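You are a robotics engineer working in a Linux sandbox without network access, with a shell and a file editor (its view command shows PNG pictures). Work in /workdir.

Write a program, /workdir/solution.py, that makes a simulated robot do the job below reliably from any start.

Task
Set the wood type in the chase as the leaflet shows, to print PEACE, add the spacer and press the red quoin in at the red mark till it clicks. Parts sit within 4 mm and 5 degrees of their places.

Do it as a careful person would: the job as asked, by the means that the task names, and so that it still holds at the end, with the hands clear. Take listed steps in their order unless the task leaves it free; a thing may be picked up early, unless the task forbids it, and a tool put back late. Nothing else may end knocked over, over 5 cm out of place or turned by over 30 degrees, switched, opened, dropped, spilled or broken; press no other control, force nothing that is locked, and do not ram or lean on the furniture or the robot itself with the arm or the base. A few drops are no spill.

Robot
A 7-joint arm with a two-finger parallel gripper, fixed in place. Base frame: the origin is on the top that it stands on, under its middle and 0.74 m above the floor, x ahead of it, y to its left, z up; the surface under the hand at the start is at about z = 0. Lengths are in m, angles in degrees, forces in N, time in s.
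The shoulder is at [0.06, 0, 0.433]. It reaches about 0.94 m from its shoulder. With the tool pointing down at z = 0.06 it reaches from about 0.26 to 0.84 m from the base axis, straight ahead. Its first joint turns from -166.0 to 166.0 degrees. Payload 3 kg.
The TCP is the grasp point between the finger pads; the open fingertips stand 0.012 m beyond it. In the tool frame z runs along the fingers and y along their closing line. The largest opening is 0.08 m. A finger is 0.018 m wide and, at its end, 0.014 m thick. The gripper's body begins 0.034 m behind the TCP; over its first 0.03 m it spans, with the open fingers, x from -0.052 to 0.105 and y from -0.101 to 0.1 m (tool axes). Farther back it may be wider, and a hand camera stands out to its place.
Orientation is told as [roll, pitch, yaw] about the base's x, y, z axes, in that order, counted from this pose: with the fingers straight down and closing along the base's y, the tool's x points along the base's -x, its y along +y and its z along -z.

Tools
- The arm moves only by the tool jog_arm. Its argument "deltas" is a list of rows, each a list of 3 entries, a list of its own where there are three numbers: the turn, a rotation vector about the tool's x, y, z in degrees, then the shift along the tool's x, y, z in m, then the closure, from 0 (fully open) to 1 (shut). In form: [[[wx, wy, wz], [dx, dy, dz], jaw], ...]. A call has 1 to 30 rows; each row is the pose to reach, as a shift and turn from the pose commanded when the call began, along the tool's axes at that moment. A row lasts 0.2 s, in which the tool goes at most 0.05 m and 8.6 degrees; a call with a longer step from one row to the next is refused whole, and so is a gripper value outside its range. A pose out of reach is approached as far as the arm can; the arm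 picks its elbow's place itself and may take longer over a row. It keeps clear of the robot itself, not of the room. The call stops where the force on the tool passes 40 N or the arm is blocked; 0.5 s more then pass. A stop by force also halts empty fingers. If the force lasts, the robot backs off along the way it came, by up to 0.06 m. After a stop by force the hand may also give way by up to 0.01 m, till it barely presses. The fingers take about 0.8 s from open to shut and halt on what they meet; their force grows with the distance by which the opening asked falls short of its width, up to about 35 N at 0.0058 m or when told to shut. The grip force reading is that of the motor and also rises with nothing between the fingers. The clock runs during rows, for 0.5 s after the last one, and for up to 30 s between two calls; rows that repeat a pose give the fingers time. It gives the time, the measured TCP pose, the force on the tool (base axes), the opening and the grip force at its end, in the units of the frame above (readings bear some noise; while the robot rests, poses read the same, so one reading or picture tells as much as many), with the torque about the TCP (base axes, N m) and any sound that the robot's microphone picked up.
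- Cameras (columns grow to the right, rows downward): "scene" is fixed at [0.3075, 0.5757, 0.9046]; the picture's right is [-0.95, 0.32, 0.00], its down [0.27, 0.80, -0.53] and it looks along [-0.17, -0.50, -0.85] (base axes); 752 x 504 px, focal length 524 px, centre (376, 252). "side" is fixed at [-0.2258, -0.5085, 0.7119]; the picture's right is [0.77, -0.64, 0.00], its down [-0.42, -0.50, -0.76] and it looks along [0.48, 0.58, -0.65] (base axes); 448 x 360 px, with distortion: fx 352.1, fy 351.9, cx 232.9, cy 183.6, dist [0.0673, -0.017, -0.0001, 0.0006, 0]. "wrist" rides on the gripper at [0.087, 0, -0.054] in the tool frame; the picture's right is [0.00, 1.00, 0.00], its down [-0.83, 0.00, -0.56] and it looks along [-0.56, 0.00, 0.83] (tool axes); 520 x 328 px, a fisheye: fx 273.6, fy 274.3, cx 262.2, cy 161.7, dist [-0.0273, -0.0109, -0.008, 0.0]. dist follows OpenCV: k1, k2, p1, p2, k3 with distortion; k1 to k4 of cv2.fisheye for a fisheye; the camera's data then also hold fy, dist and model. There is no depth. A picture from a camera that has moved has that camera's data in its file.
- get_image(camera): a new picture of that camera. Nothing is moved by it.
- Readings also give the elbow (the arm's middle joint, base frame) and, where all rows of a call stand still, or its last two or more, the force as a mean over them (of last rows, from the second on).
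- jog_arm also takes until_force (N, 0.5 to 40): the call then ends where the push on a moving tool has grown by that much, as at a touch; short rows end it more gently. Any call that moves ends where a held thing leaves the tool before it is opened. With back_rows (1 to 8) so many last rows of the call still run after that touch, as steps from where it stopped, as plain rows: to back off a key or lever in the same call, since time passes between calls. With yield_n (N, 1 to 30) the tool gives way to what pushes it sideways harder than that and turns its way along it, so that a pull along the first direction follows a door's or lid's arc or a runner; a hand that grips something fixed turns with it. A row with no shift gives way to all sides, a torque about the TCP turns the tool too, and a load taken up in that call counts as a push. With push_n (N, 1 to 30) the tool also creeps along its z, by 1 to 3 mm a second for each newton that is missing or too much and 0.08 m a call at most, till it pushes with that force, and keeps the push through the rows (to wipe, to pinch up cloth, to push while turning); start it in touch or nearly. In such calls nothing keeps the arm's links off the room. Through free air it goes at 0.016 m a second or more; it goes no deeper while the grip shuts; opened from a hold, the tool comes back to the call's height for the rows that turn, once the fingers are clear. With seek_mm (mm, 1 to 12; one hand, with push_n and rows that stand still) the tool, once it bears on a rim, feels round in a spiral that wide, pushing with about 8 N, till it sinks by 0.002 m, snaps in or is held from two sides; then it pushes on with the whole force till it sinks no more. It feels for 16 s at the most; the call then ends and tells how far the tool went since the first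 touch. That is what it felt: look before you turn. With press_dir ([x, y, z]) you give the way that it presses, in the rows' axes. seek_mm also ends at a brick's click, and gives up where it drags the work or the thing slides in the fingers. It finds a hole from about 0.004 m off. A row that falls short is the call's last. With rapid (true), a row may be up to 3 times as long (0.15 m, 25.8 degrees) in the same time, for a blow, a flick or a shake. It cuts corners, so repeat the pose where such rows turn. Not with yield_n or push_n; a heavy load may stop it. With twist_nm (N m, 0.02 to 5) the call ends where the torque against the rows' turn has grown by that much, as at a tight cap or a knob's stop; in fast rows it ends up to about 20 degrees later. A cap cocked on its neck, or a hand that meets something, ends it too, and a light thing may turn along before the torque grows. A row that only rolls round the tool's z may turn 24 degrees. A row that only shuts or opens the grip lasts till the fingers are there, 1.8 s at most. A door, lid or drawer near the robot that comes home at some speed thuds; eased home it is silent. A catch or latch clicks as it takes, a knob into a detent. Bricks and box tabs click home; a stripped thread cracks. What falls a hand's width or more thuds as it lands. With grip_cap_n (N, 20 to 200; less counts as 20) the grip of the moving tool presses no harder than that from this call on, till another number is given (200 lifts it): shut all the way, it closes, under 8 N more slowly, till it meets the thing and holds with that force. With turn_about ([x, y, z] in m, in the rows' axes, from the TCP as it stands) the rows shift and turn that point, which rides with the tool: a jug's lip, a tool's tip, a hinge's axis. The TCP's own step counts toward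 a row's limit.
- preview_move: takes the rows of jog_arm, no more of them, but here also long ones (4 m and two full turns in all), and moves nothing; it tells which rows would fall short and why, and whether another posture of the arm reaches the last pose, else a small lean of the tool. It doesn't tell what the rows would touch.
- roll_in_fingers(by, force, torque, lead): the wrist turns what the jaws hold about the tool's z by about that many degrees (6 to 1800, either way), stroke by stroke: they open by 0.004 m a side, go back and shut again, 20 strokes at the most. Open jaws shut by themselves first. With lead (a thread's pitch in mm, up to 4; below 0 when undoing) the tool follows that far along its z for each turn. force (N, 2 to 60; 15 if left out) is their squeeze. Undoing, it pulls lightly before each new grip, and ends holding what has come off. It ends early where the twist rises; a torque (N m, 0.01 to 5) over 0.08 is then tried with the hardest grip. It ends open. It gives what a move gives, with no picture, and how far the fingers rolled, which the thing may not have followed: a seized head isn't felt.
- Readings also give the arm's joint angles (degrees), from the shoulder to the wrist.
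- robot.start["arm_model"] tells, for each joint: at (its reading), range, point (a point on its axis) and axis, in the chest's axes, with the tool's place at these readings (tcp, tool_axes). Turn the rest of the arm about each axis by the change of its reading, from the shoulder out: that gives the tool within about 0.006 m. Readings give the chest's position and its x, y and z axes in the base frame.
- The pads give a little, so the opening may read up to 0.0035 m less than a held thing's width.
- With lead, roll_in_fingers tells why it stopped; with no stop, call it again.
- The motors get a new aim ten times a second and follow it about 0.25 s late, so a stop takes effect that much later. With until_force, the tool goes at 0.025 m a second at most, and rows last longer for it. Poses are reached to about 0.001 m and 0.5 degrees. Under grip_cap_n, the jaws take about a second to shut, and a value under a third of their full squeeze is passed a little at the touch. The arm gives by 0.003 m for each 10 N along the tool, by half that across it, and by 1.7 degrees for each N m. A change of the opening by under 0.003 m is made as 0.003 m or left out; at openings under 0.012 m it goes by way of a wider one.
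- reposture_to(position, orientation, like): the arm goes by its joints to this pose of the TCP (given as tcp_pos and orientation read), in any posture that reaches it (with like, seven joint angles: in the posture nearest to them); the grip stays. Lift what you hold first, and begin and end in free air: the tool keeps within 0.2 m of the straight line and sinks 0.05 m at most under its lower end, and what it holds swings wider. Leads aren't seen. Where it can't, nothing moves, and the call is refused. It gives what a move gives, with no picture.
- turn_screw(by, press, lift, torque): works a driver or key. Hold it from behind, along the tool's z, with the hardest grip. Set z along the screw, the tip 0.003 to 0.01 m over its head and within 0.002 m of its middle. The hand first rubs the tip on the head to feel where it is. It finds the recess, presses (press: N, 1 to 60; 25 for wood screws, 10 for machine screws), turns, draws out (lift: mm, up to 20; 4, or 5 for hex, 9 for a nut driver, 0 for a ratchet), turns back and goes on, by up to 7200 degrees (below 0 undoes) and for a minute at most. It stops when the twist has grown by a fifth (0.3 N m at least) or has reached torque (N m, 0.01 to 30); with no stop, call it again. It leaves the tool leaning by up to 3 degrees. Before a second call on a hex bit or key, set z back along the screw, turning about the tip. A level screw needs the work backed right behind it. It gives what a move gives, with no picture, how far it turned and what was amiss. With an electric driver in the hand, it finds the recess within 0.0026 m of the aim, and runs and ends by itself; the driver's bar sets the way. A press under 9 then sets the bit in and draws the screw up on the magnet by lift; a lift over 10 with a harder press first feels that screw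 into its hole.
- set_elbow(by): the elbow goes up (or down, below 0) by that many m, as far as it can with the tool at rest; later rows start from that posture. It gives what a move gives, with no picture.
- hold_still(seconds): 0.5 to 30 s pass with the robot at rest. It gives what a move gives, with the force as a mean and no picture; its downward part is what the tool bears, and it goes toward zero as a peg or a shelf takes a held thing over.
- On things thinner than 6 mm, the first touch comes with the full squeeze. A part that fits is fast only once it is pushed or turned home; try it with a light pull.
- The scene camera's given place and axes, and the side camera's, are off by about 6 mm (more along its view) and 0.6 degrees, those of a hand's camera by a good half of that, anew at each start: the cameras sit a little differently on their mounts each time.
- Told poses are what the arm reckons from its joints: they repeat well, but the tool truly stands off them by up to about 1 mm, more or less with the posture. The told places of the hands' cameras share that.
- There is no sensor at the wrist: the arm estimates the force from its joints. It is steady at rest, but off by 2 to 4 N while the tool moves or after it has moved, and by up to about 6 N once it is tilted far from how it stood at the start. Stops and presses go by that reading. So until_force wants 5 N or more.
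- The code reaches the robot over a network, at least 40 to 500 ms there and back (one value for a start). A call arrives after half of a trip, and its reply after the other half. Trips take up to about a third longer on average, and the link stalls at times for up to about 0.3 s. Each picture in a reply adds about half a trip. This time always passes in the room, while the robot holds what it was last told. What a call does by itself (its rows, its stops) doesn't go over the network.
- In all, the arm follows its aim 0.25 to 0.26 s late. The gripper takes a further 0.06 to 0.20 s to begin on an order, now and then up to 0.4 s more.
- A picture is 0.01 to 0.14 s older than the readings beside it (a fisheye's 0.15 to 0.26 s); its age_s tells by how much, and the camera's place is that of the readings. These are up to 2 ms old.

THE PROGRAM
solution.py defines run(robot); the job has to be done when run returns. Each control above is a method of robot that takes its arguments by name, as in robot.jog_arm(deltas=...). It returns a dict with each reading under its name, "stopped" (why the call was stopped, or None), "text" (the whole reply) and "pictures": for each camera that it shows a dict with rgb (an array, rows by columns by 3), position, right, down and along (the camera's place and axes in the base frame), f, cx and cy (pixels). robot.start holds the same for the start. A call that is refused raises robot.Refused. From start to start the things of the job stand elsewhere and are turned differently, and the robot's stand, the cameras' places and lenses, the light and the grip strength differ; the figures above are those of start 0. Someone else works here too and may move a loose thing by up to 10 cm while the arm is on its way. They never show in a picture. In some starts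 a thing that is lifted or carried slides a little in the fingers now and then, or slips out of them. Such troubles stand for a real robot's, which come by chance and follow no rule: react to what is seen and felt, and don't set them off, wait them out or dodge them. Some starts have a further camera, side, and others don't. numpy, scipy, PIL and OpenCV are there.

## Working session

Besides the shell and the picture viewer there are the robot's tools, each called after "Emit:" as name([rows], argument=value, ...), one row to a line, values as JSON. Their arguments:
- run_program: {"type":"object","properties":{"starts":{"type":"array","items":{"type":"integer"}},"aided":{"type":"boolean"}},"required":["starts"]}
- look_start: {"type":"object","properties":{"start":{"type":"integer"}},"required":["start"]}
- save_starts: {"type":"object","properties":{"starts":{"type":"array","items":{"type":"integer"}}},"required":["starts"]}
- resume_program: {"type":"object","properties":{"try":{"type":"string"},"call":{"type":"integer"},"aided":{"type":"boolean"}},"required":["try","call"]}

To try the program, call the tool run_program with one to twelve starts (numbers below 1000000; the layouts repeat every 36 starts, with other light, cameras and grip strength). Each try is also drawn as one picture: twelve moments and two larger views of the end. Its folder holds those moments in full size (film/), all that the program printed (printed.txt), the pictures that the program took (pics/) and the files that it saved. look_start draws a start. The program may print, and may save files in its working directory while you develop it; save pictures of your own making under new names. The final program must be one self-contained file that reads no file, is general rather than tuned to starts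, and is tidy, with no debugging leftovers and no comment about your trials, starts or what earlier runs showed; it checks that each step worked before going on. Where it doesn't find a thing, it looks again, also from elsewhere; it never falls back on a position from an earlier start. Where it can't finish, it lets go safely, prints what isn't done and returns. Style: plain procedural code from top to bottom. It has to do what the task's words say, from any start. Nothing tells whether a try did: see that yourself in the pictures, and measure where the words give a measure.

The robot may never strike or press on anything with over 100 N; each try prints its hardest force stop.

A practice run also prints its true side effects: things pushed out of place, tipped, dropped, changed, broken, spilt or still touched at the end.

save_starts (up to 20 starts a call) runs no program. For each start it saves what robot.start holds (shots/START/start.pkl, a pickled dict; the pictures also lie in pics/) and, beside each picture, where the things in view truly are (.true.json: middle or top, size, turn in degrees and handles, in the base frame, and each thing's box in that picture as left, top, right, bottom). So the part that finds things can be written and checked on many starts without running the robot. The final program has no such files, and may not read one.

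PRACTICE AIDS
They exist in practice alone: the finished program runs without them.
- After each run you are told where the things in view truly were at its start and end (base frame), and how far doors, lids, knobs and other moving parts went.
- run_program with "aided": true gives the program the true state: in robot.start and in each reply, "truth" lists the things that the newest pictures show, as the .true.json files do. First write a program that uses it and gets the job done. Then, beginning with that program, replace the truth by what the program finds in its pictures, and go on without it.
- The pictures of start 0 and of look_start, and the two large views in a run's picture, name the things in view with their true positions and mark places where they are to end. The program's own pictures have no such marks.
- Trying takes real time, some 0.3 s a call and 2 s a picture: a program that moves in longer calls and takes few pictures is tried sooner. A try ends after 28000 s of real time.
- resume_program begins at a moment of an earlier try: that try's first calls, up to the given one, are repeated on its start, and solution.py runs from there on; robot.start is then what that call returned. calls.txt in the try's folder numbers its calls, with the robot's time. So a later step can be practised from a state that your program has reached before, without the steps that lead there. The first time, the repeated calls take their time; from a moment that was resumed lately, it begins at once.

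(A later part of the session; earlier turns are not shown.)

```bash
cd /workdir && cat src/a_model.py src/b_arm.py src/c_camera.py
```

```text
"""Set PEACE in wood type in the chase, add the spacer and lock the line with the quoin.

Lengths are in metres and angles in degrees. A pose is a 4x4 matrix in the base frame, and most
geometric functions take stacks of poses. A solid is a rounded box: (pose, half sizes, radius).
"""
from types import SimpleNamespace

import cv2
import numpy as np
from scipy.optimize import linear_sum_assignment
from scipy.sparse import csr_matrix
from scipy.spatial.transform import Rotation

MM = 0.001
X, Y, Z = np.eye(3)

# ---------------------------------------------------------------- the things of the job
# A part's frame lies in its middle, with z toward the printing face and y toward the letter's top.
LINE = ["fir", "P", "E", "A", "C", "E", "star", "spacer", "quoin"]  # as on the leaflet, toward the red mark
SPARES = ["N", "R"]
WIDTH = dict(fir=32, P=28, E=26, A=34, C=30, star=36, N=38, R=32, spacer=19, quoin=16)
SIZE = {kind: np.array([width, 42, dict(spacer=19, quoin=21).get(kind, 23)]) * MM for kind, width in WIDTH.items()}
COLOURED = [kind for kind in WIDTH if kind != "spacer"]
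RELIEF = 2 * MM
FIR_HALF = [(0, 18.5), (6.6, 6.9), (3.8, 6.9), (10.2, -3.4), (6.1, -3.4), (13.6, -14.4), (2.8, -14.4), (2.8, -18.3)]
C_HALF = [(1.9, 0), (1.5, 6.6), (0.6, 9.3), (-1.1, 10.2), (-2.8, 9.8), (-3.9, 7.8), (-3.9, 3.6), (-13.2, 3.6),
          (-13.2, 14.7), (-8.4, 17.3), (-1.9, 18.3), (4.1, 17.1), (9.1, 13.1), (12.1, 7.2), (13.2, 0)]
GLYPHS = {  # outline and holes of the raised face in mm, mirrored as type is
    "fir": [FIR_HALF + [(-x, y) for x, y in FIR_HALF[:0:-1]]],
    "star": [[((16.6, 7.6)[i % 2] * np.sin(i * np.pi / 5), (16.6, 7.6)[i % 2] * np.cos(i * np.pi / 5) - 1)
              for i in range(10)]],
    "C": [C_HALF + [(x, -y) for x, y in C_HALF[-2:0:-1]]],
    "P": [[(12.2, 18.2), (12.2, 10.6), (10.2, 10.6), (10.2, -10.6), (12.2, -10.6), (12.2, -18.2), (-2.7, -18.2),
           (-2.7, -10.6), (0.6, -10.6), (0.6, -3.7), (-4.3, -3.5), (-8.7, -1.6), (-11.2, 1.9), (-12.2, 7.3),
           (-11.2, 12.8), (-8.7, 16.3), (-4.3, 18.1)],
          [(0.6, 10.6), (0.6, 3.1), (-1.8, 3.8), (-2.7, 6.9), (-1.8, 10)]],
    "E": [[(11.2, 18.2), (11.2, 10.6), (9.3, 10.6), (9.3, -10.6), (11.2, -10.6), (11.2, -18.2), (-11.2, -18.2),
           (-11.2, -3.2), (-3.8, -3.2), (-3.8, -10.4), (0, -10.4), (0, -2.6), (-2.4, -2.6), (-2.4, 3), (0, 3),
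           (0, 10.4), (-3.8, 10.4), (-3.8, 4), (-11.2, 4), (-11.2, 18.2)]],
    "A": [[(-7.2, 18.2), (6.9, 18.2), (13.4, -10.6), (15.2, -10.6), (15.2, -18.2), (1.9, -18.2), (1.9, -10.6),
           (3.9, -10.6), (3.5, -6.9), (-1.9, -6.9), (-2.3, -10.6), (0.1, -10.6), (0.1, -18.2), (-15.2, -18.2),
           (-15.2, -10.6), (-13.5, -10.6)],
          [(0.8, 7), (2.4, -2), (-0.9, -2)]],
    "N": [[(-17.2, 18.2), (-4.9, 18.2), (-4.9, 10.6), (-6.8, 10.6), (-6.8, 0.3), (3.4, 18.2), (17.2, 18.2),
           (17.2, 10.6), (15.2, 10.6), (15.2, -10.6), (17.2, -10.6), (17.2, -18.2), (4.6, -18.2), (4.6, -10.6),
           (6.4, -10.6), (6.4, 1.9), (-4.8, -18.2), (-15.3, -18.2), (-15.3, 10.6), (-17.2, 10.6)]],
    "R": [[(14.2, 18.2), (14.2, 10.6), (12.2, 10.6), (12.2, -10.6), (14.2, -10.6), (14.2, -18.2), (-1, -18.2),
           (-1, -10.6), (1.6, -10.6), (1.6, -3.2), (-1.4, -4.1), (-2.8, -6.7), (-2.8, -18.2), (-14.2, -18.2),
           (-14.2, -10.6), (-12.7, -10.6), (-12, -4.8), (-9.2, -1.2), (-11.9, 2), (-12.8, 7.7), (-11.7, 13.3),
           (-8.6, 16.7), (-3.6, 18.1)],
          [(1.6, 10.6), (1.6, 2.9), (-1.4, 3.6), (-2.5, 6.8), (-1.4, 10)]],
}

# The board's and the chase's frames lie on the table under their middles; the red mark is toward -x.
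BOARD_HALF, BOARD_TOP = np.array([0.36, 0.13]), 0.009
CHASE_ON_BOARD = np.array([0, -0.045, 0])
PLATE_HALF, FLOOR = np.array([0.147, 0.046]), 0.013
RAILS_HALF, RAIL_TOP = np.array([0.13875, 0.0353]), 0.023
CHANNEL_HALF = np.array([0.12485, 0.02165])
LEAFLET_HALF, LEAFLET_LEAN = np.array([0.21, 0.149]), 27

# ---------------------------------------------------------------- the robot
SHOULDER = np.array([0.06, 0, 0.433])
LINKS = [(0, 0, 0), (0, 0, -90), (0, 0.316, 90), (0.0825, 0, 90), (-0.0825, 0.384, -90), (0, 0, 90), (0.088, 0, 90)]
JOINT_SIGN, JOINT_ZERO = np.array([1, 1, 1, -1, 1, -1, 1]), np.array([0, 0, 0, 0, 0, 180, 45])
JOINT_RANGE = np.array([[-164, -99, -164, 6, -164, -33, -209], [164, 99, 164, 174, 164, 179, 119]])
TOOL_LENGTH, TOOL_TURN = 0.207, 135
OPEN, FINGERTIP, FINGER_WIDTH = 0.08, 0.012, 0.018
ARM_SOLIDS = [  # link (7 is the tool), middle, half sizes and radius in mm; the radii hold a margin
    (3, (0, 0, 0), (0, 0, 55), 75), (4, (0, 0, -260), (0, 0, 50), 70), (4, (0, 80, -130), (0, 0, 70), 40),
    (4, (0, 30, 0), (0, 45, 0), 58), (5, (88, 15, 0), (0, 25, 0), 54), (7, (0, 0, -160), (0, 0, 20), 52),
    (7, (0, 0, -80), (16, 96, 40), 10), (7, (0, 0, -122), (27, 60, 27), 10), (7, (92, 0, -64), (12, 11, 13), 8),
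    (7, (55, 0, -82), (33, 10, 10), 8), (7, (-41, 0, -65), (8, 17, 22), 7)]
FINGER_SOLIDS = [(14, -4, 12), (20, -14, -4), (26, -34, -14)]  # thickness, and from where to where along z, in mm
STAND_SOLIDS = [  # pedestal plate, its column, pole, foot, trunk and shoulder
    ((-18, 42, 87), (173, 173, 13), 0), ((-18, 42, 35), (60, 60, 35), 60), ((-163, 170, 600), (0, 0, 500), 45),
    ((20, 0, 110), (40, 22, 10), 97), ((60, 0, 300), (0, 0, 130), 90), ((60, 0, 433), (0, 0, 0), 125)]


class Unfinished(Exception):
    """The job cannot go on."""


# ---------------------------------------------------------------- geometry
def pose_of(rotation=np.eye(3), position=np.zeros(3)):
    pose = np.zeros(np.broadcast_shapes(np.shape(rotation)[:-2], np.shape(position)[:-1]) + (4, 4))
    pose[..., :3, :3], pose[..., :3, 3], pose[..., 3, 3] = rotation, position, 1
    return pose


def shift(x=0.0, y=0.0, z=0.0):
    return pose_of(position=np.stack(np.broadcast_arrays(x, y, z), -1))


def turn(axis, angle):
    cross = np.cross(np.eye(3), np.asarray(axis, float)[..., None, :])
    angle = np.radians(angle)[..., None, None]
    return pose_of(np.eye(3) + np.sin(angle) * cross + (1 - np.cos(angle)) * cross @ cross)


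def flat(x, y, yaw):
    return shift(x, y) @ turn(Z, yaw)


def nudge(step):
    """The pose for a shift (m) and a rotation vector (radians), given as six numbers."""
    return pose_of(Rotation.from_rotvec(step[3:]).as_matrix(), step[:3])


def invert(pose):
    back = np.swapaxes(pose[..., :3, :3], -1, -2)
    return pose_of(back, -(back @ pose[..., :3, 3:])[..., 0])


def spot(pose):
    return pose[..., :3, 3]


def carry_points(pose, points):
    return points @ np.swapaxes(pose[..., :3, :3], -1, -2) + pose[..., None, :3, 3]


def yaw_of(pose):
    return np.degrees(np.arctan2(pose[..., 1, 0], pose[..., 0, 0]))


def angle_between(a, b):
    trace = (a[..., :3, :3] * b[..., :3, :3]).sum((-1, -2))
    return np.degrees(np.arccos(np.clip((trace - 1) / 2, -1, 1)))


def length(vectors):
    return np.sqrt((vectors * vectors).sum(-1))


def unit(vectors):
    return vectors / (length(vectors)[..., None] + 1e-12)


def grid(*axes):
    """All combinations of the given values, as one flat array for each axis."""
    return [values.ravel() for values in np.meshgrid(*axes, indexing="ij")]


def corners_of(half):
    return np.stack(grid([-1, 1], [-1, 1], [-1, 1]), -1) * half


def gaps(poses, halves, radii, solids):
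    """For each row of moving solids (poses: rows x solids x 4 x 4), a lower bound of the gap to the fixed ones."""
    fixed, fixed_half, fixed_radius = (np.array(column) for column in zip(*solids))
    halves = np.broadcast_to(halves, poses.shape[:2] + (3,))
    local = carry_points(invert(fixed), spot(poses).reshape(-1, 3)).reshape((len(fixed),) + poses.shape[:2] + (3,))
    rounding = fixed_radius[:, None, None] + radii
    gap = length(np.maximum(np.abs(local) - fixed_half[:, None, None], 0)) - length(halves) - rounding
    f, row, m = np.nonzero(gap < 0.03)
    own = np.swapaxes(poses[row, m, :3, :3], 1, 2) @ fixed[f, :3, :3]
    crossed = np.cross(np.eye(3)[:, None], own[:, None]).reshape(-1, 9, 3)
    axes = unit(np.concatenate([np.broadcast_to(np.eye(3), own.shape), own, crossed + 1e-9], 1))
    apart = (np.abs(axes @ local[f, row, m][..., None]) - np.abs(axes) @ fixed_half[f][..., None]
             - np.abs(axes @ np.swapaxes(own, 1, 2)) @ halves[row, m][..., None])[..., 0]
    gap[f, row, m] = np.maximum(gap[f, row, m], apart.max(1, initial=-1) - rounding[f, 0, m])
    return gap.min((0, 2))


def hidden(eyes, points, solids):
    """Whether one of the solids stands between each eye and each point."""
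    blocked = np.zeros((len(eyes), len(points)), bool)
    for pose, half, radius in solids:
        start, end = carry_points(invert(pose), eyes)[:, None], carry_points(invert(pose), points)
        faces = (np.array([-1, 1])[:, None, None, None] * (half + radius) - start) / (end - start + 1e-12)
        blocked |= np.maximum(faces.min(0).max(-1), 0) < np.minimum(faces.max(0).min(-1), 1)
    return blocked


# ---------------------------------------------------------------- kinematics and clearance
def link_poses(joints):
    """The poses of the seven links and of the tool."""
    angles, pose, poses = joints * JOINT_SIGN + JOINT_ZERO, pose_of(position=SHOULDER), []
    for i, (offset, rise, twist) in enumerate(LINKS):
        pose = pose @ (shift(offset) @ turn(X, twist) @ shift(z=rise)) @ turn(Z, angles[..., i])
        poses.append(pose)
    return np.stack(poses + [pose @ shift(z=TOOL_LENGTH) @ turn(Z, TOOL_TURN)], -3)


def joints_for(tool, swivel):
    """Joint angles for a tool pose, NaN out of reach. Swivel turns the wrist out of the arm's plane."""
    flange = tool @ turn(Z, -TOOL_TURN) @ shift(z=-TOOL_LENGTH)
    inward = spot(invert(flange) @ pose_of(position=SHOULDER))
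    q7 = swivel - np.degrees(np.arctan2(-inward[..., 1], -inward[..., 0]))
    wrist = flange @ turn(Z, -q7) @ turn(X, -90) @ shift(-LINKS[6][0])
    inward = spot(invert(wrist) @ pose_of(position=SHOULDER))
    upper, fore, knee = LINKS[2][1], LINKS[4][1], LINKS[3][0]
    a, b = np.hypot(upper, knee), np.hypot(fore, knee)
    with np.errstate(invalid="ignore"):
        q4 = np.arccos((a * a + b * b - length(inward) ** 2) / (2 * a * b))
        q4 -= np.pi + np.arctan2(knee, upper) + np.arctan2(knee, fore)
        across = knee - knee * np.cos(q4) - upper * np.sin(q4)
        along = knee * np.sin(q4) - upper * np.cos(q4) - fore
        q5 = np.arcsin(inward[..., 2] / across)
    q6 = np.arctan2(along, across * np.cos(q5)) - np.arctan2(inward[..., 1], inward[..., 0])
    q4, q5, q6 = np.degrees([q4, q5, q6])
    arm = wrist @ turn(Z, -q6) @ turn(X, -90) @ turn(Z, -q5) @ turn(X, 90) @ turn(Z, -q4) @ turn(X, -90)
    back = np.where(arm[..., 2, 0] > 0, -1, 1)
    q1 = np.degrees(np.arctan2(back * arm[..., 1, 2], back * arm[..., 0, 2]))
    q2 = np.degrees(np.arccos(np.clip(arm[..., 2, 2], -1, 1))) * back
    q3 = np.degrees(np.arctan2(back * arm[..., 2, 1], -back * arm[..., 2, 0]))
    return (np.stack([q1, q2, q3, q4, q5, q6 % 360, (q7 + 180) % 360 - 180], -1) - JOINT_ZERO) * JOINT_SIGN


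def postures(ways):
    """For each way (a row of tool poses), the easiest joint angles along it and their strain, inf if none."""
    swivels = np.array([0, -8, 8, -18, 18, -30, 30, -45, 45])
    joints = joints_for(ways[:, None], swivels[:, None])
    room = np.minimum(joints - JOINT_RANGE[0], JOINT_RANGE[1] - joints).min((-1, -2))
    room = np.minimum(room, joints[..., 3].min(-1) - 30)
    leap = np.abs(np.diff(joints, axis=2)).max((-1, -2), initial=0)
    strain = (np.abs(joints[..., 2]).max(-1) / 70) ** 2 + np.abs(swivels) / 60 + np.exp(-np.abs(room) / 5)
    strain = np.where((room > 1.5) & (leap < 35), strain, np.inf)
    best = strain.argmin(1)
    return joints[np.arange(len(ways)), best], strain.min(1)


def solid(frame, middle, half, radius=0.0):
    return frame @ shift(*middle), np.array(half, float), radius


def stand_solids():
    return [solid(np.eye(4), np.array(middle) * MM, np.array(half) * MM, radius * MM)
            for middle, half, radius in STAND_SOLIDS]


def room_solids(job):
    """What stands tall: the robot's stand, the fixed cameras and, once they are found, the leaflet and walls."""
    solids = stand_solids() + [solid(np.eye(4), eye, (0, 0, 0), 0.06) for eye in job.fixed_eyes]
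    if job.board is not None:
        solids += [solid(job.board, (0, 0.9, 1), (2, 0.5, 1)), solid(job.board, (-1.08, 0, 1), (0.5, 2, 1))]
        solids += [solid(job.leaflet, (0, 0, -0.04), (*LEAFLET_HALF, 0.04), job.leaflet_doubt)]
    return solids


def part_solids(job, but=None):
    return [(part.pose, SIZE[part.kind] / 2, 0.0) for part in job.parts if part is not but and part is not job.held]


def screens(job, but=None):
    """What may hide a part from a camera: the room, the chase's rails and the other parts."""
    middle, half = (RAILS_HALF + CHANNEL_HALF) / 2, (RAILS_HALF - CHANNEL_HALF) / 2 - MM
    rails = [solid(job.chase, (0, side * middle[1], 0), (RAILS_HALF[0], half[1], RAIL_TOP)) for side in (-1, 1)]
    rails += [solid(job.chase, (side * middle[0], 0, 0), (half[0], RAILS_HALF[1], RAIL_TOP)) for side in (-1, 1)]
    return room_solids(job) + rails + part_solids(job, but)


def all_solids(job, but=None):
    """The room, table, board and chase, and the parts that lie about, except one."""
    solids = room_solids(job) + [solid(np.eye(4), (0, 0, -0.5), (3, 3, 0.5))]
    if job.board is not None:
        solids += [solid(job.board, (0, 0, 0), (*BOARD_HALF, BOARD_TOP)),
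                   solid(job.chase, (0, 0, 0), (*(PLATE_HALF + 0.008), FLOOR + MM)),
                   solid(job.chase, (0, 0, 0), (*RAILS_HALF, RAIL_TOP))]
    return solids + part_solids(job, but)


def clearance(joints, opening, solids, load=None):
    """The gap between the solids and the arm, with its fingers at an opening and a load (pose in tool, half sizes)."""
    frames = link_poses(joints.reshape(-1, 7))
    links, middles, halves, radii = (np.array(column) for column in zip(*ARM_SOLIDS))
    gap = gaps(frames[:, links] @ pose_of(position=middles * MM), halves * MM, radii * MM, solids)
    thick, low, high = np.tile(FINGER_SOLIDS, (2, 1)).T * MM
    aside = (np.broadcast_to(opening, joints.shape[:-1]).reshape(-1, 1) + thick) / 2 * np.repeat([-1, 1], 3)
    halves = np.c_[np.full(6, FINGER_WIDTH), thick, high - low] / 2
    gap = np.minimum(gap, gaps(frames[:, 7:] @ shift(0, aside, (low + high) / 2), halves, np.zeros(6), solids))
    if load is not None:
        gap = np.minimum(gap, gaps(frames[:, 7:] @ load[0], load[1], np.zeros(1), solids))
    return gap.reshape(joints.shape[:-1])


def check_ways(ways, opening, solids):
    """Joint angles, strain and least gap for each way; the gap is -1 where the arm cannot go."""
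    joints, strain = postures(ways)
    gap, openings = np.full(len(ways), -1.0), np.broadcast_to(opening, len(ways))[:, None]
    able = np.nonzero(np.isfinite(strain))[0]
    for start in range(0, len(able), 300):
        rows = able[start:start + 300]
< truncated lines 285-343 >
...))[:, 7]
    raised = (shift(z=np.array([0.04, 0.08, 0.16]))[:, None] @ ends).reshape(-1, 4, 4)
    between = link_poses(np.linspace(start, goal, 5)[1:-1])[:, 7]
    between = (shift(z=np.array([0.03, 0.07, 0.14]))[:, None] @ between).reshape(-1, 4, 4)
    bearing, reach, height, yaw = grid(np.arange(-100, 101, 25), [0.36, 0.48], [0.16, 0.3], [-120, -40, 40, 120])
    around = pose_of(position=SHOULDER * X) @ turn(Z, bearing) @ shift(reach, 0, height) @ turn(Z, yaw) @ DOWN
    joints, strain = postures(np.concatenate([raised, between, around])[:, None])
    nodes = np.concatenate([[start, goal], joints[np.isfinite(strain), 0]])
    room = clearance(nodes, opening, solids, load)
    keep = (room > 0.015) | (np.arange(len(nodes)) < 2)
    nodes, room = nodes[keep], room[keep]
    cost = length((nodes[:, None] - nodes) * [1, 1.5, 1, 1, 0.5, 0.5, 0.25]) + 15
    checked = set()
    for _ in range(150):
        best, came = cost[0].copy(), np.zeros(len(nodes), int)
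        for _ in range(5):
            through = best[:, None] + cost
            came = np.where(through.min(0) < best, through.argmin(0), came)
            best = np.minimum(best, through.min(0))
        if not np.isfinite(best[1]):
            break
        route = [1]
        while route[0]:
            route.insert(0, came[route[0]])
        for a, b in set(zip(route, route[1:])) - checked:
            line = joint_line(nodes[a], nodes[b])
            from_ends = np.minimum(np.arange(len(line)), np.arange(len(line))[::-1])
            wanted = np.minimum(min(room[a], room[b]) - MM + from_ends * 1.5 * MM, 0.015)
            if (clearance(line, opening, solids, load) < wanted).any():
                cost[a, b] = np.inf
                break
            checked.add((a, b))
        else:
            return nodes[route]
    return None


def change_posture(job, joints):
    """Move by the joints. Close to its own body the robot refuses that, so the same way is jogged. Returns any stop."""
    tool = link_poses(joints)[7]
    angles = Rotation.from_matrix((tool @ DOWN)[:3, :3]).as_euler("xyz", degrees=True)
    try:
        return take_reply(job, job.robot.reposture_to(position=spot(tool).tolist(), orientation=angles.tolist(),
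                                                      like=joints.tolist()))
    except job.robot.Refused:
        return any(jog(job, pose, until_force=15) for pose in link_poses(joint_line(joint_angles(job), joints))[1:, 7])


def travel(job, goal):
    """Go to a posture by a clear way, in short legs. Returns whether the arm got there."""
    route = find_route(job, goal)
    if route is None:
        return False
    for start, end in zip(route, route[1:]):
        legs = int(np.ceil((np.abs(end - start) / [35, 30, 35, 35, 50, 50, 100]).max()))
        for joints in np.linspace(start, end, legs + 1)[1:]:
            if change_posture(job, joints) or length(spot(tool_pose(job)) - spot(link_poses(joints)[7])) > 0.01:
                return False
    return True


# ---------------------------------------------------------------- pictures
def project(lens, points):
    """Pixels of points that are given in the camera's frame."""
    x, y, z = points[..., 0], points[..., 1], points[..., 2]
    k = lens.get("dist", np.zeros(5))
    if lens.get("model") == "fisheye":
        radius = np.hypot(x, y) + 1e-9
        angle = np.minimum(np.arctan2(radius, z), 1.3)
        square = angle * angle
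        scale = angle * (1 + square * (k[0] + square * (k[1] + square * (k[2] + square * k[3])))) / radius
    else:
        z = np.maximum(z, 0.01)
        square = np.minimum((x * x + y * y) / (z * z), 2)
        scale = (1 + square * (k[0] + square * (k[1] + square * k[4]))) / z
    return np.stack([lens["cx"] + lens["f"] * x * scale, lens["cy"] + lens.get("fy", lens["f"]) * y * scale], -1)


def pixels(view, points):
    return project(view.lens, (points - spot(view.pose)) @ view.pose[:3, :3])


def sample(image, at):
    """The image's values at pixel positions (..., 2); zero outside."""
    count = at.size // 2
    rows = np.zeros((count // 256 + 1, 256, 2), np.float32)
    rows.reshape(-1, 2)[:count] = at.reshape(-1, 2)
    values = cv2.remap(image, rows, None, cv2.INTER_LINEAR).reshape((-1,) + image.shape[2:])
    return values[:count].reshape(at.shape[:-1] + image.shape[2:])


def paint(image, at, value):
    cv2.fillPoly(image, [np.round(at * 16).astype(np.int32)], value, shift=4)


def paint_solid(image, view, pose, half, value):
    corners = carry_points(pose, corners_of(half))
    at = pixels(view, np.concatenate([corners, ((corners[:, None] + corners) / 2).reshape(-1, 3)]))
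    paint(image, cv2.convexHull(at.astype(np.float32))[:, 0], value)


def camera_pose(picture):
    axes = np.stack([picture["right"], picture["down"], picture["along"]], 1)
    return pose_of(Rotation.from_matrix(axes).as_matrix(), picture["position"])


def make_view(job, camera, picture):
    """A picture as log colours, with its camera's pose and a mask of the pixels that show the scene."""
    view = SimpleNamespace(lens=picture, told=camera_pose(picture), tool=tool_pose(job), cues=None)
    view.pose = view.told @ nudge(job.mount) if camera == "wrist" else view.told
    view.colour = np.log(cv2.GaussianBlur(picture["rgb"].astype(np.float32), (0, 0), 0.6) + 12)
    view.valid = np.zeros(picture["rgb"].shape[:2], np.float32)
    view.valid[3:-3, 3:-3] = 1
    if camera == "wrist":
        rows, columns = np.indices(view.valid.shape)
        view.valid *= np.hypot(columns - picture["cx"], rows - picture["cy"]) < 0.92 * picture["f"]
        for y in np.arange(-0.1, 0.11, 0.04):
            paint_solid(view.valid, view, view.tool @ shift(0.015, y, -0.04), np.array([0.005, 0.02, 0.007]), 0)
        for side, (thick, low, high) in [(side, finger) for side in (-1, 1) for finger in FINGER_SOLIDS]:
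            middle = shift(0, side * (job.reply["gripper_width"] + thick * MM) / 2, (low + high) * MM / 2)
            paint_solid(view.valid, view, view.tool @ middle, np.array([23, thick + 4, high - low + 3]) * MM / 2, 0)
    return view


def take_view(job, camera="wrist"):
    take_reply(job, job.robot.hold_still(seconds=0.5))
    return make_view(job, camera, job.robot.get_image(camera=camera)["pictures"][camera])


def seen_by(view, points, solids=()):
    """Whether each point shows in the view."""
    shown = sample(view.valid, pixels(view, points)) > 0.99
    return shown & ~hidden(spot(view.pose)[None], points.reshape(-1, 3), solids).reshape(shown.shape)


# ---------------------------------------------------------------- fitting models to edges
# A model is a stack of edge samples. Each holds a point, the edge's direction, the direction toward its lighter
# side (zero if unknown) and two normals that both have to face the camera for the edge to show.
def edge(start, end, lighter, normals, spacing):
    count = max(1, int(round(length(end - start) / spacing)))
    points = start + (end - start) * ((np.arange(count) + 0.5) / count)[:, None]
    return np.array([[point, unit(end - start), lighter, *normals] for point in points])


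def relief_edges(outline, low, high, spacing, lighter_outside=1, hole=False):
    """The visible border of a raised shape: the foot of the walls that face the camera, the top of the others."""
    outline = np.c_[outline, np.zeros(len(outline))]
    following = np.roll(outline, -1, 0)
    sense = np.sign(np.cross(outline, following)[:, 2].sum()) * (-1 if hole else 1)
    edges = []
    for start, end in zip(outline, following):
        out = sense * unit(np.cross(end - start, Z))
        edges += [edge(start + low * Z, end + low * Z, out * lighter_outside, (out, Z), spacing),
                  edge(start + high * Z, end + high * Z, out * lighter_outside, (-out, Z), spacing)]
    return np.concatenate(edges)


def rectangle(half):
    return np.array([(-1, -1), (1, -1), (1, 1), (-1, 1)]) * half


CHASE_EDGES = np.concatenate([relief_edges(rectangle(RAILS_HALF), FLOOR, RAIL_TOP, 5 * MM),
                              relief_edges(rectangle(CHANNEL_HALF), FLOOR, RAIL_TOP - 1.5 * MM, 5 * MM, hole=True)])
BOARD_EDGES = np.concatenate([relief_edges(rectangle(BOARD_HALF), 0, BOARD_TOP, 15 * MM, lighter_outside=0),
                              CHASE_EDGES + np.outer([1, 0, 0, 0, 0], CHASE_ON_BOARD)])


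def edges_in_view(view, model, pose, solids=()):
    """The model's samples that show, with their pixels and their normals in the picture (toward the lighter side)."""
    sight = unit(spot(invert(pose) @ view.pose) - model[:, 0])
    model = model[((model[:, 3:] * sight[:, None]).sum(-1) > [0, 0.05]).all(1)]
    points = carry_points(pose, model[:, 0])
    at, ahead, aside = (pixels(view, carry_points(pose, model[:, 0] + step * 1e-4))
                        for step in (0, model[:, 1], model[:, 2]))
    normals = unit(ahead - at)[:, ::-1] * [1, -1]
    normals *= np.where(((aside - at) * normals).sum(1) < 0, -1, 1)[:, None]
    shown = seen_by(view, points + unit(spot(view.pose) - points) * 2 * MM, solids)
    return model[shown], at[shown], normals[shown]


def match_edges(view, model, pose, reach, solids=()):
    """Search along each sample's normal, up to reach metres away, for the edge in the picture."""
    model, at, normals = edges_in_view(view, model, pose, solids)
    span = max(1.5, reach * view.lens["f"] / length(spot(view.pose) - spot(pose)))
    offsets = np.arange(-np.ceil(span * 2) - 2, np.ceil(span * 2) + 2.1) / 2
    line = at[:, None] + normals[:, None] * offsets[:, None]
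    profile = sum(sample(view.colour, line + k * (normals[:, ::-1] * [1, -1])[:, None]) for k in (-1.2, 0, 1.2)) / 3
    change = profile[:, 2:] - profile[:, :-2]
    strength = length(change) * (sample(view.valid, line[:, 1:-1]) > 0.99)
    peaks = (strength[:, 1:-1] >= strength[:, 2:]) & (strength[:, 1:-1] > strength[:, :-2])
    peaks &= (change[:, 1:-1, :2].sum(-1) > 0) | (length(model[:, 2]) == 0)[:, None]
    merit = peaks * np.sqrt(strength[:, 1:-1]) * np.exp(-0.5 * (offsets[2:-2] / span) ** 2)
    best, rows = merit.argmax(1) + 1, np.arange(len(at))
    before, peak, after = (strength[rows, best + k] for k in (-1, 0, 1))
    found = offsets[best + 1] + 0.25 * (after - before) / np.maximum(2 * peak - before - after, 1e-6)
    good = (merit.max(1) > 0) & (peak > 0.02)
    weights = np.minimum(peak / 0.12, 1)
    return model[good, 0], (at + normals * found[:, None])[good], normals[good], weights[good], span, len(at)


def fit_edges(views, model, pose, doubt, reaches, solids=(), mount=None):
    """Move a model until its edges lie on those of the views.

    doubt holds how far the pose may be off along and about its own axes (m, degrees; zero holds it fast). With
    mount, the wrist camera's mounting error is fitted along. Returns the pose, the mount and the share that fits.
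    """
    spread = np.r_[doubt[:3], np.radians(doubt[3:]), [] if mount is None else [4 * MM] * 3 + [0.008] * 3]
    free = np.nonzero(spread)[0]
    values = np.zeros(len(spread))
    if mount is not None:
        values[6:] = mount / spread[6:]

    def misses(values, matches):
        placed = pose @ nudge((values * spread)[:6])
        eyes = [view.pose if mount is None else view.told @ nudge((values * spread)[6:]) for view in views]
        return np.concatenate([((project(view.lens, carry_points(invert(eye) @ placed, match[0])) - match[1])
                                * match[2]).sum(1) for view, eye, match in zip(views, eyes, matches)])

    for reach in reaches:
        for view in views if mount is not None else []:
            view.pose = view.told @ nudge((values * spread)[6:])
        matches = [match_edges(view, model, pose @ nudge((values * spread)[:6]), reach, solids) for view in views]
        trust = np.concatenate([match[3] for match in matches])
        scale = np.concatenate([np.full(len(match[3]), match[4] / 3) for match in matches])
        miss = misses(values, matches)
        slopes = np.stack([misses(values + 1e-3 * np.eye(len(values))[i], matches) - miss for i in free], 1) / 1e-3
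        step = np.zeros(len(free))
        for _ in range(4):
            weighted = slopes.T * trust / (scale ** 2 + (miss + slopes @ step) ** 2) / 4
            step = -np.linalg.solve(weighted @ slopes + np.eye(len(free)), weighted @ miss + values[free])
        values[free] += step
    share = (np.abs(miss + slopes @ step) < 1).sum() / max(10, sum(match[5] for match in matches))
    return pose @ nudge((values * spread)[:6]), (values * spread)[6:], share


# ---------------------------------------------------------------- finding the board, the chase and the leaflet
def map_points(frame, half, cell, height):
    columns, rows = np.meshgrid(*(np.arange(-round(size / cell), round(size / cell) + 1) * cell for size in half))
    return carry_points(frame, np.stack([columns, rows, np.full_like(rows, height)], -1))


def map_slopes(features):
    features = cv2.GaussianBlur(features, (0, 0), 1)
    return np.stack([cv2.Sobel(features, -1, 1, 0), cv2.Sobel(features, -1, 0, 1)], -1) / 8


def search_board(job, views, frame, half, cell, yaws):
    """Correlate the board's warm outline and the chase's dark rails with the views. Returns the pose and its lead."""
    points, evidence, cover = map_points(frame, half, cell, FLOOR), 0, 0.5
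    for view in views:
        colour = sample(view.colour, pixels(view, points))
        shown = cv2.erode(seen_by(view, points, room_solids(job)[:1]).astype(np.float32), np.ones((7, 7)))
        slopes = map_slopes(np.dstack([colour[..., 0] - colour[..., 2], colour[..., 1] / 2]))
        evidence = evidence + slopes / (length(slopes) + 0.05)[..., None] * shown[..., None, None]
        cover = cover + shown
    evidence = (evidence / np.sqrt(cover)[..., None, None]).reshape(points.shape[:2] + (4,)).astype(np.float32)
    found = []
    for yaw in yaws:
        extent = np.abs(turn(Z, yaw)[:2, :2]) @ BOARD_HALF + 5 * cell
        on_board = np.abs(map_points(turn(Z, -yaw), extent, cell, 0))[..., :2]
        on_chase = np.abs(map_points(shift(*-CHASE_ON_BOARD) @ turn(Z, -yaw), extent, cell, 0))[..., :2]
        board, plate, rails, channel = (np.clip((size - where).min(-1) / cell + 0.5, 0, 1) for size, where in
                                        ((BOARD_HALF, on_board), (PLATE_HALF, on_chase), (RAILS_HALF, on_chase),
                                         (CHANNEL_HALF, on_chase)))
        template = map_slopes(np.dstack([board - plate, channel - rails]).astype(np.float32))
        scores = cv2.matchTemplate(evidence, template.reshape(board.shape + (4,)), cv2.TM_CCORR)
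        _, score, _, (column, row) = cv2.minMaxLoc(scores)
        x, y = (np.array([column, row]) - (np.array(scores.shape[::-1]) - 1) / 2) * cell
        found.append((score, frame @ flat(x, y, yaw)))
    score, pose = max(found, key=lambda entry: entry[0])
    return pose, score / max([other for other, rival in found if angle_between(pose, rival) > 20], default=score)
```

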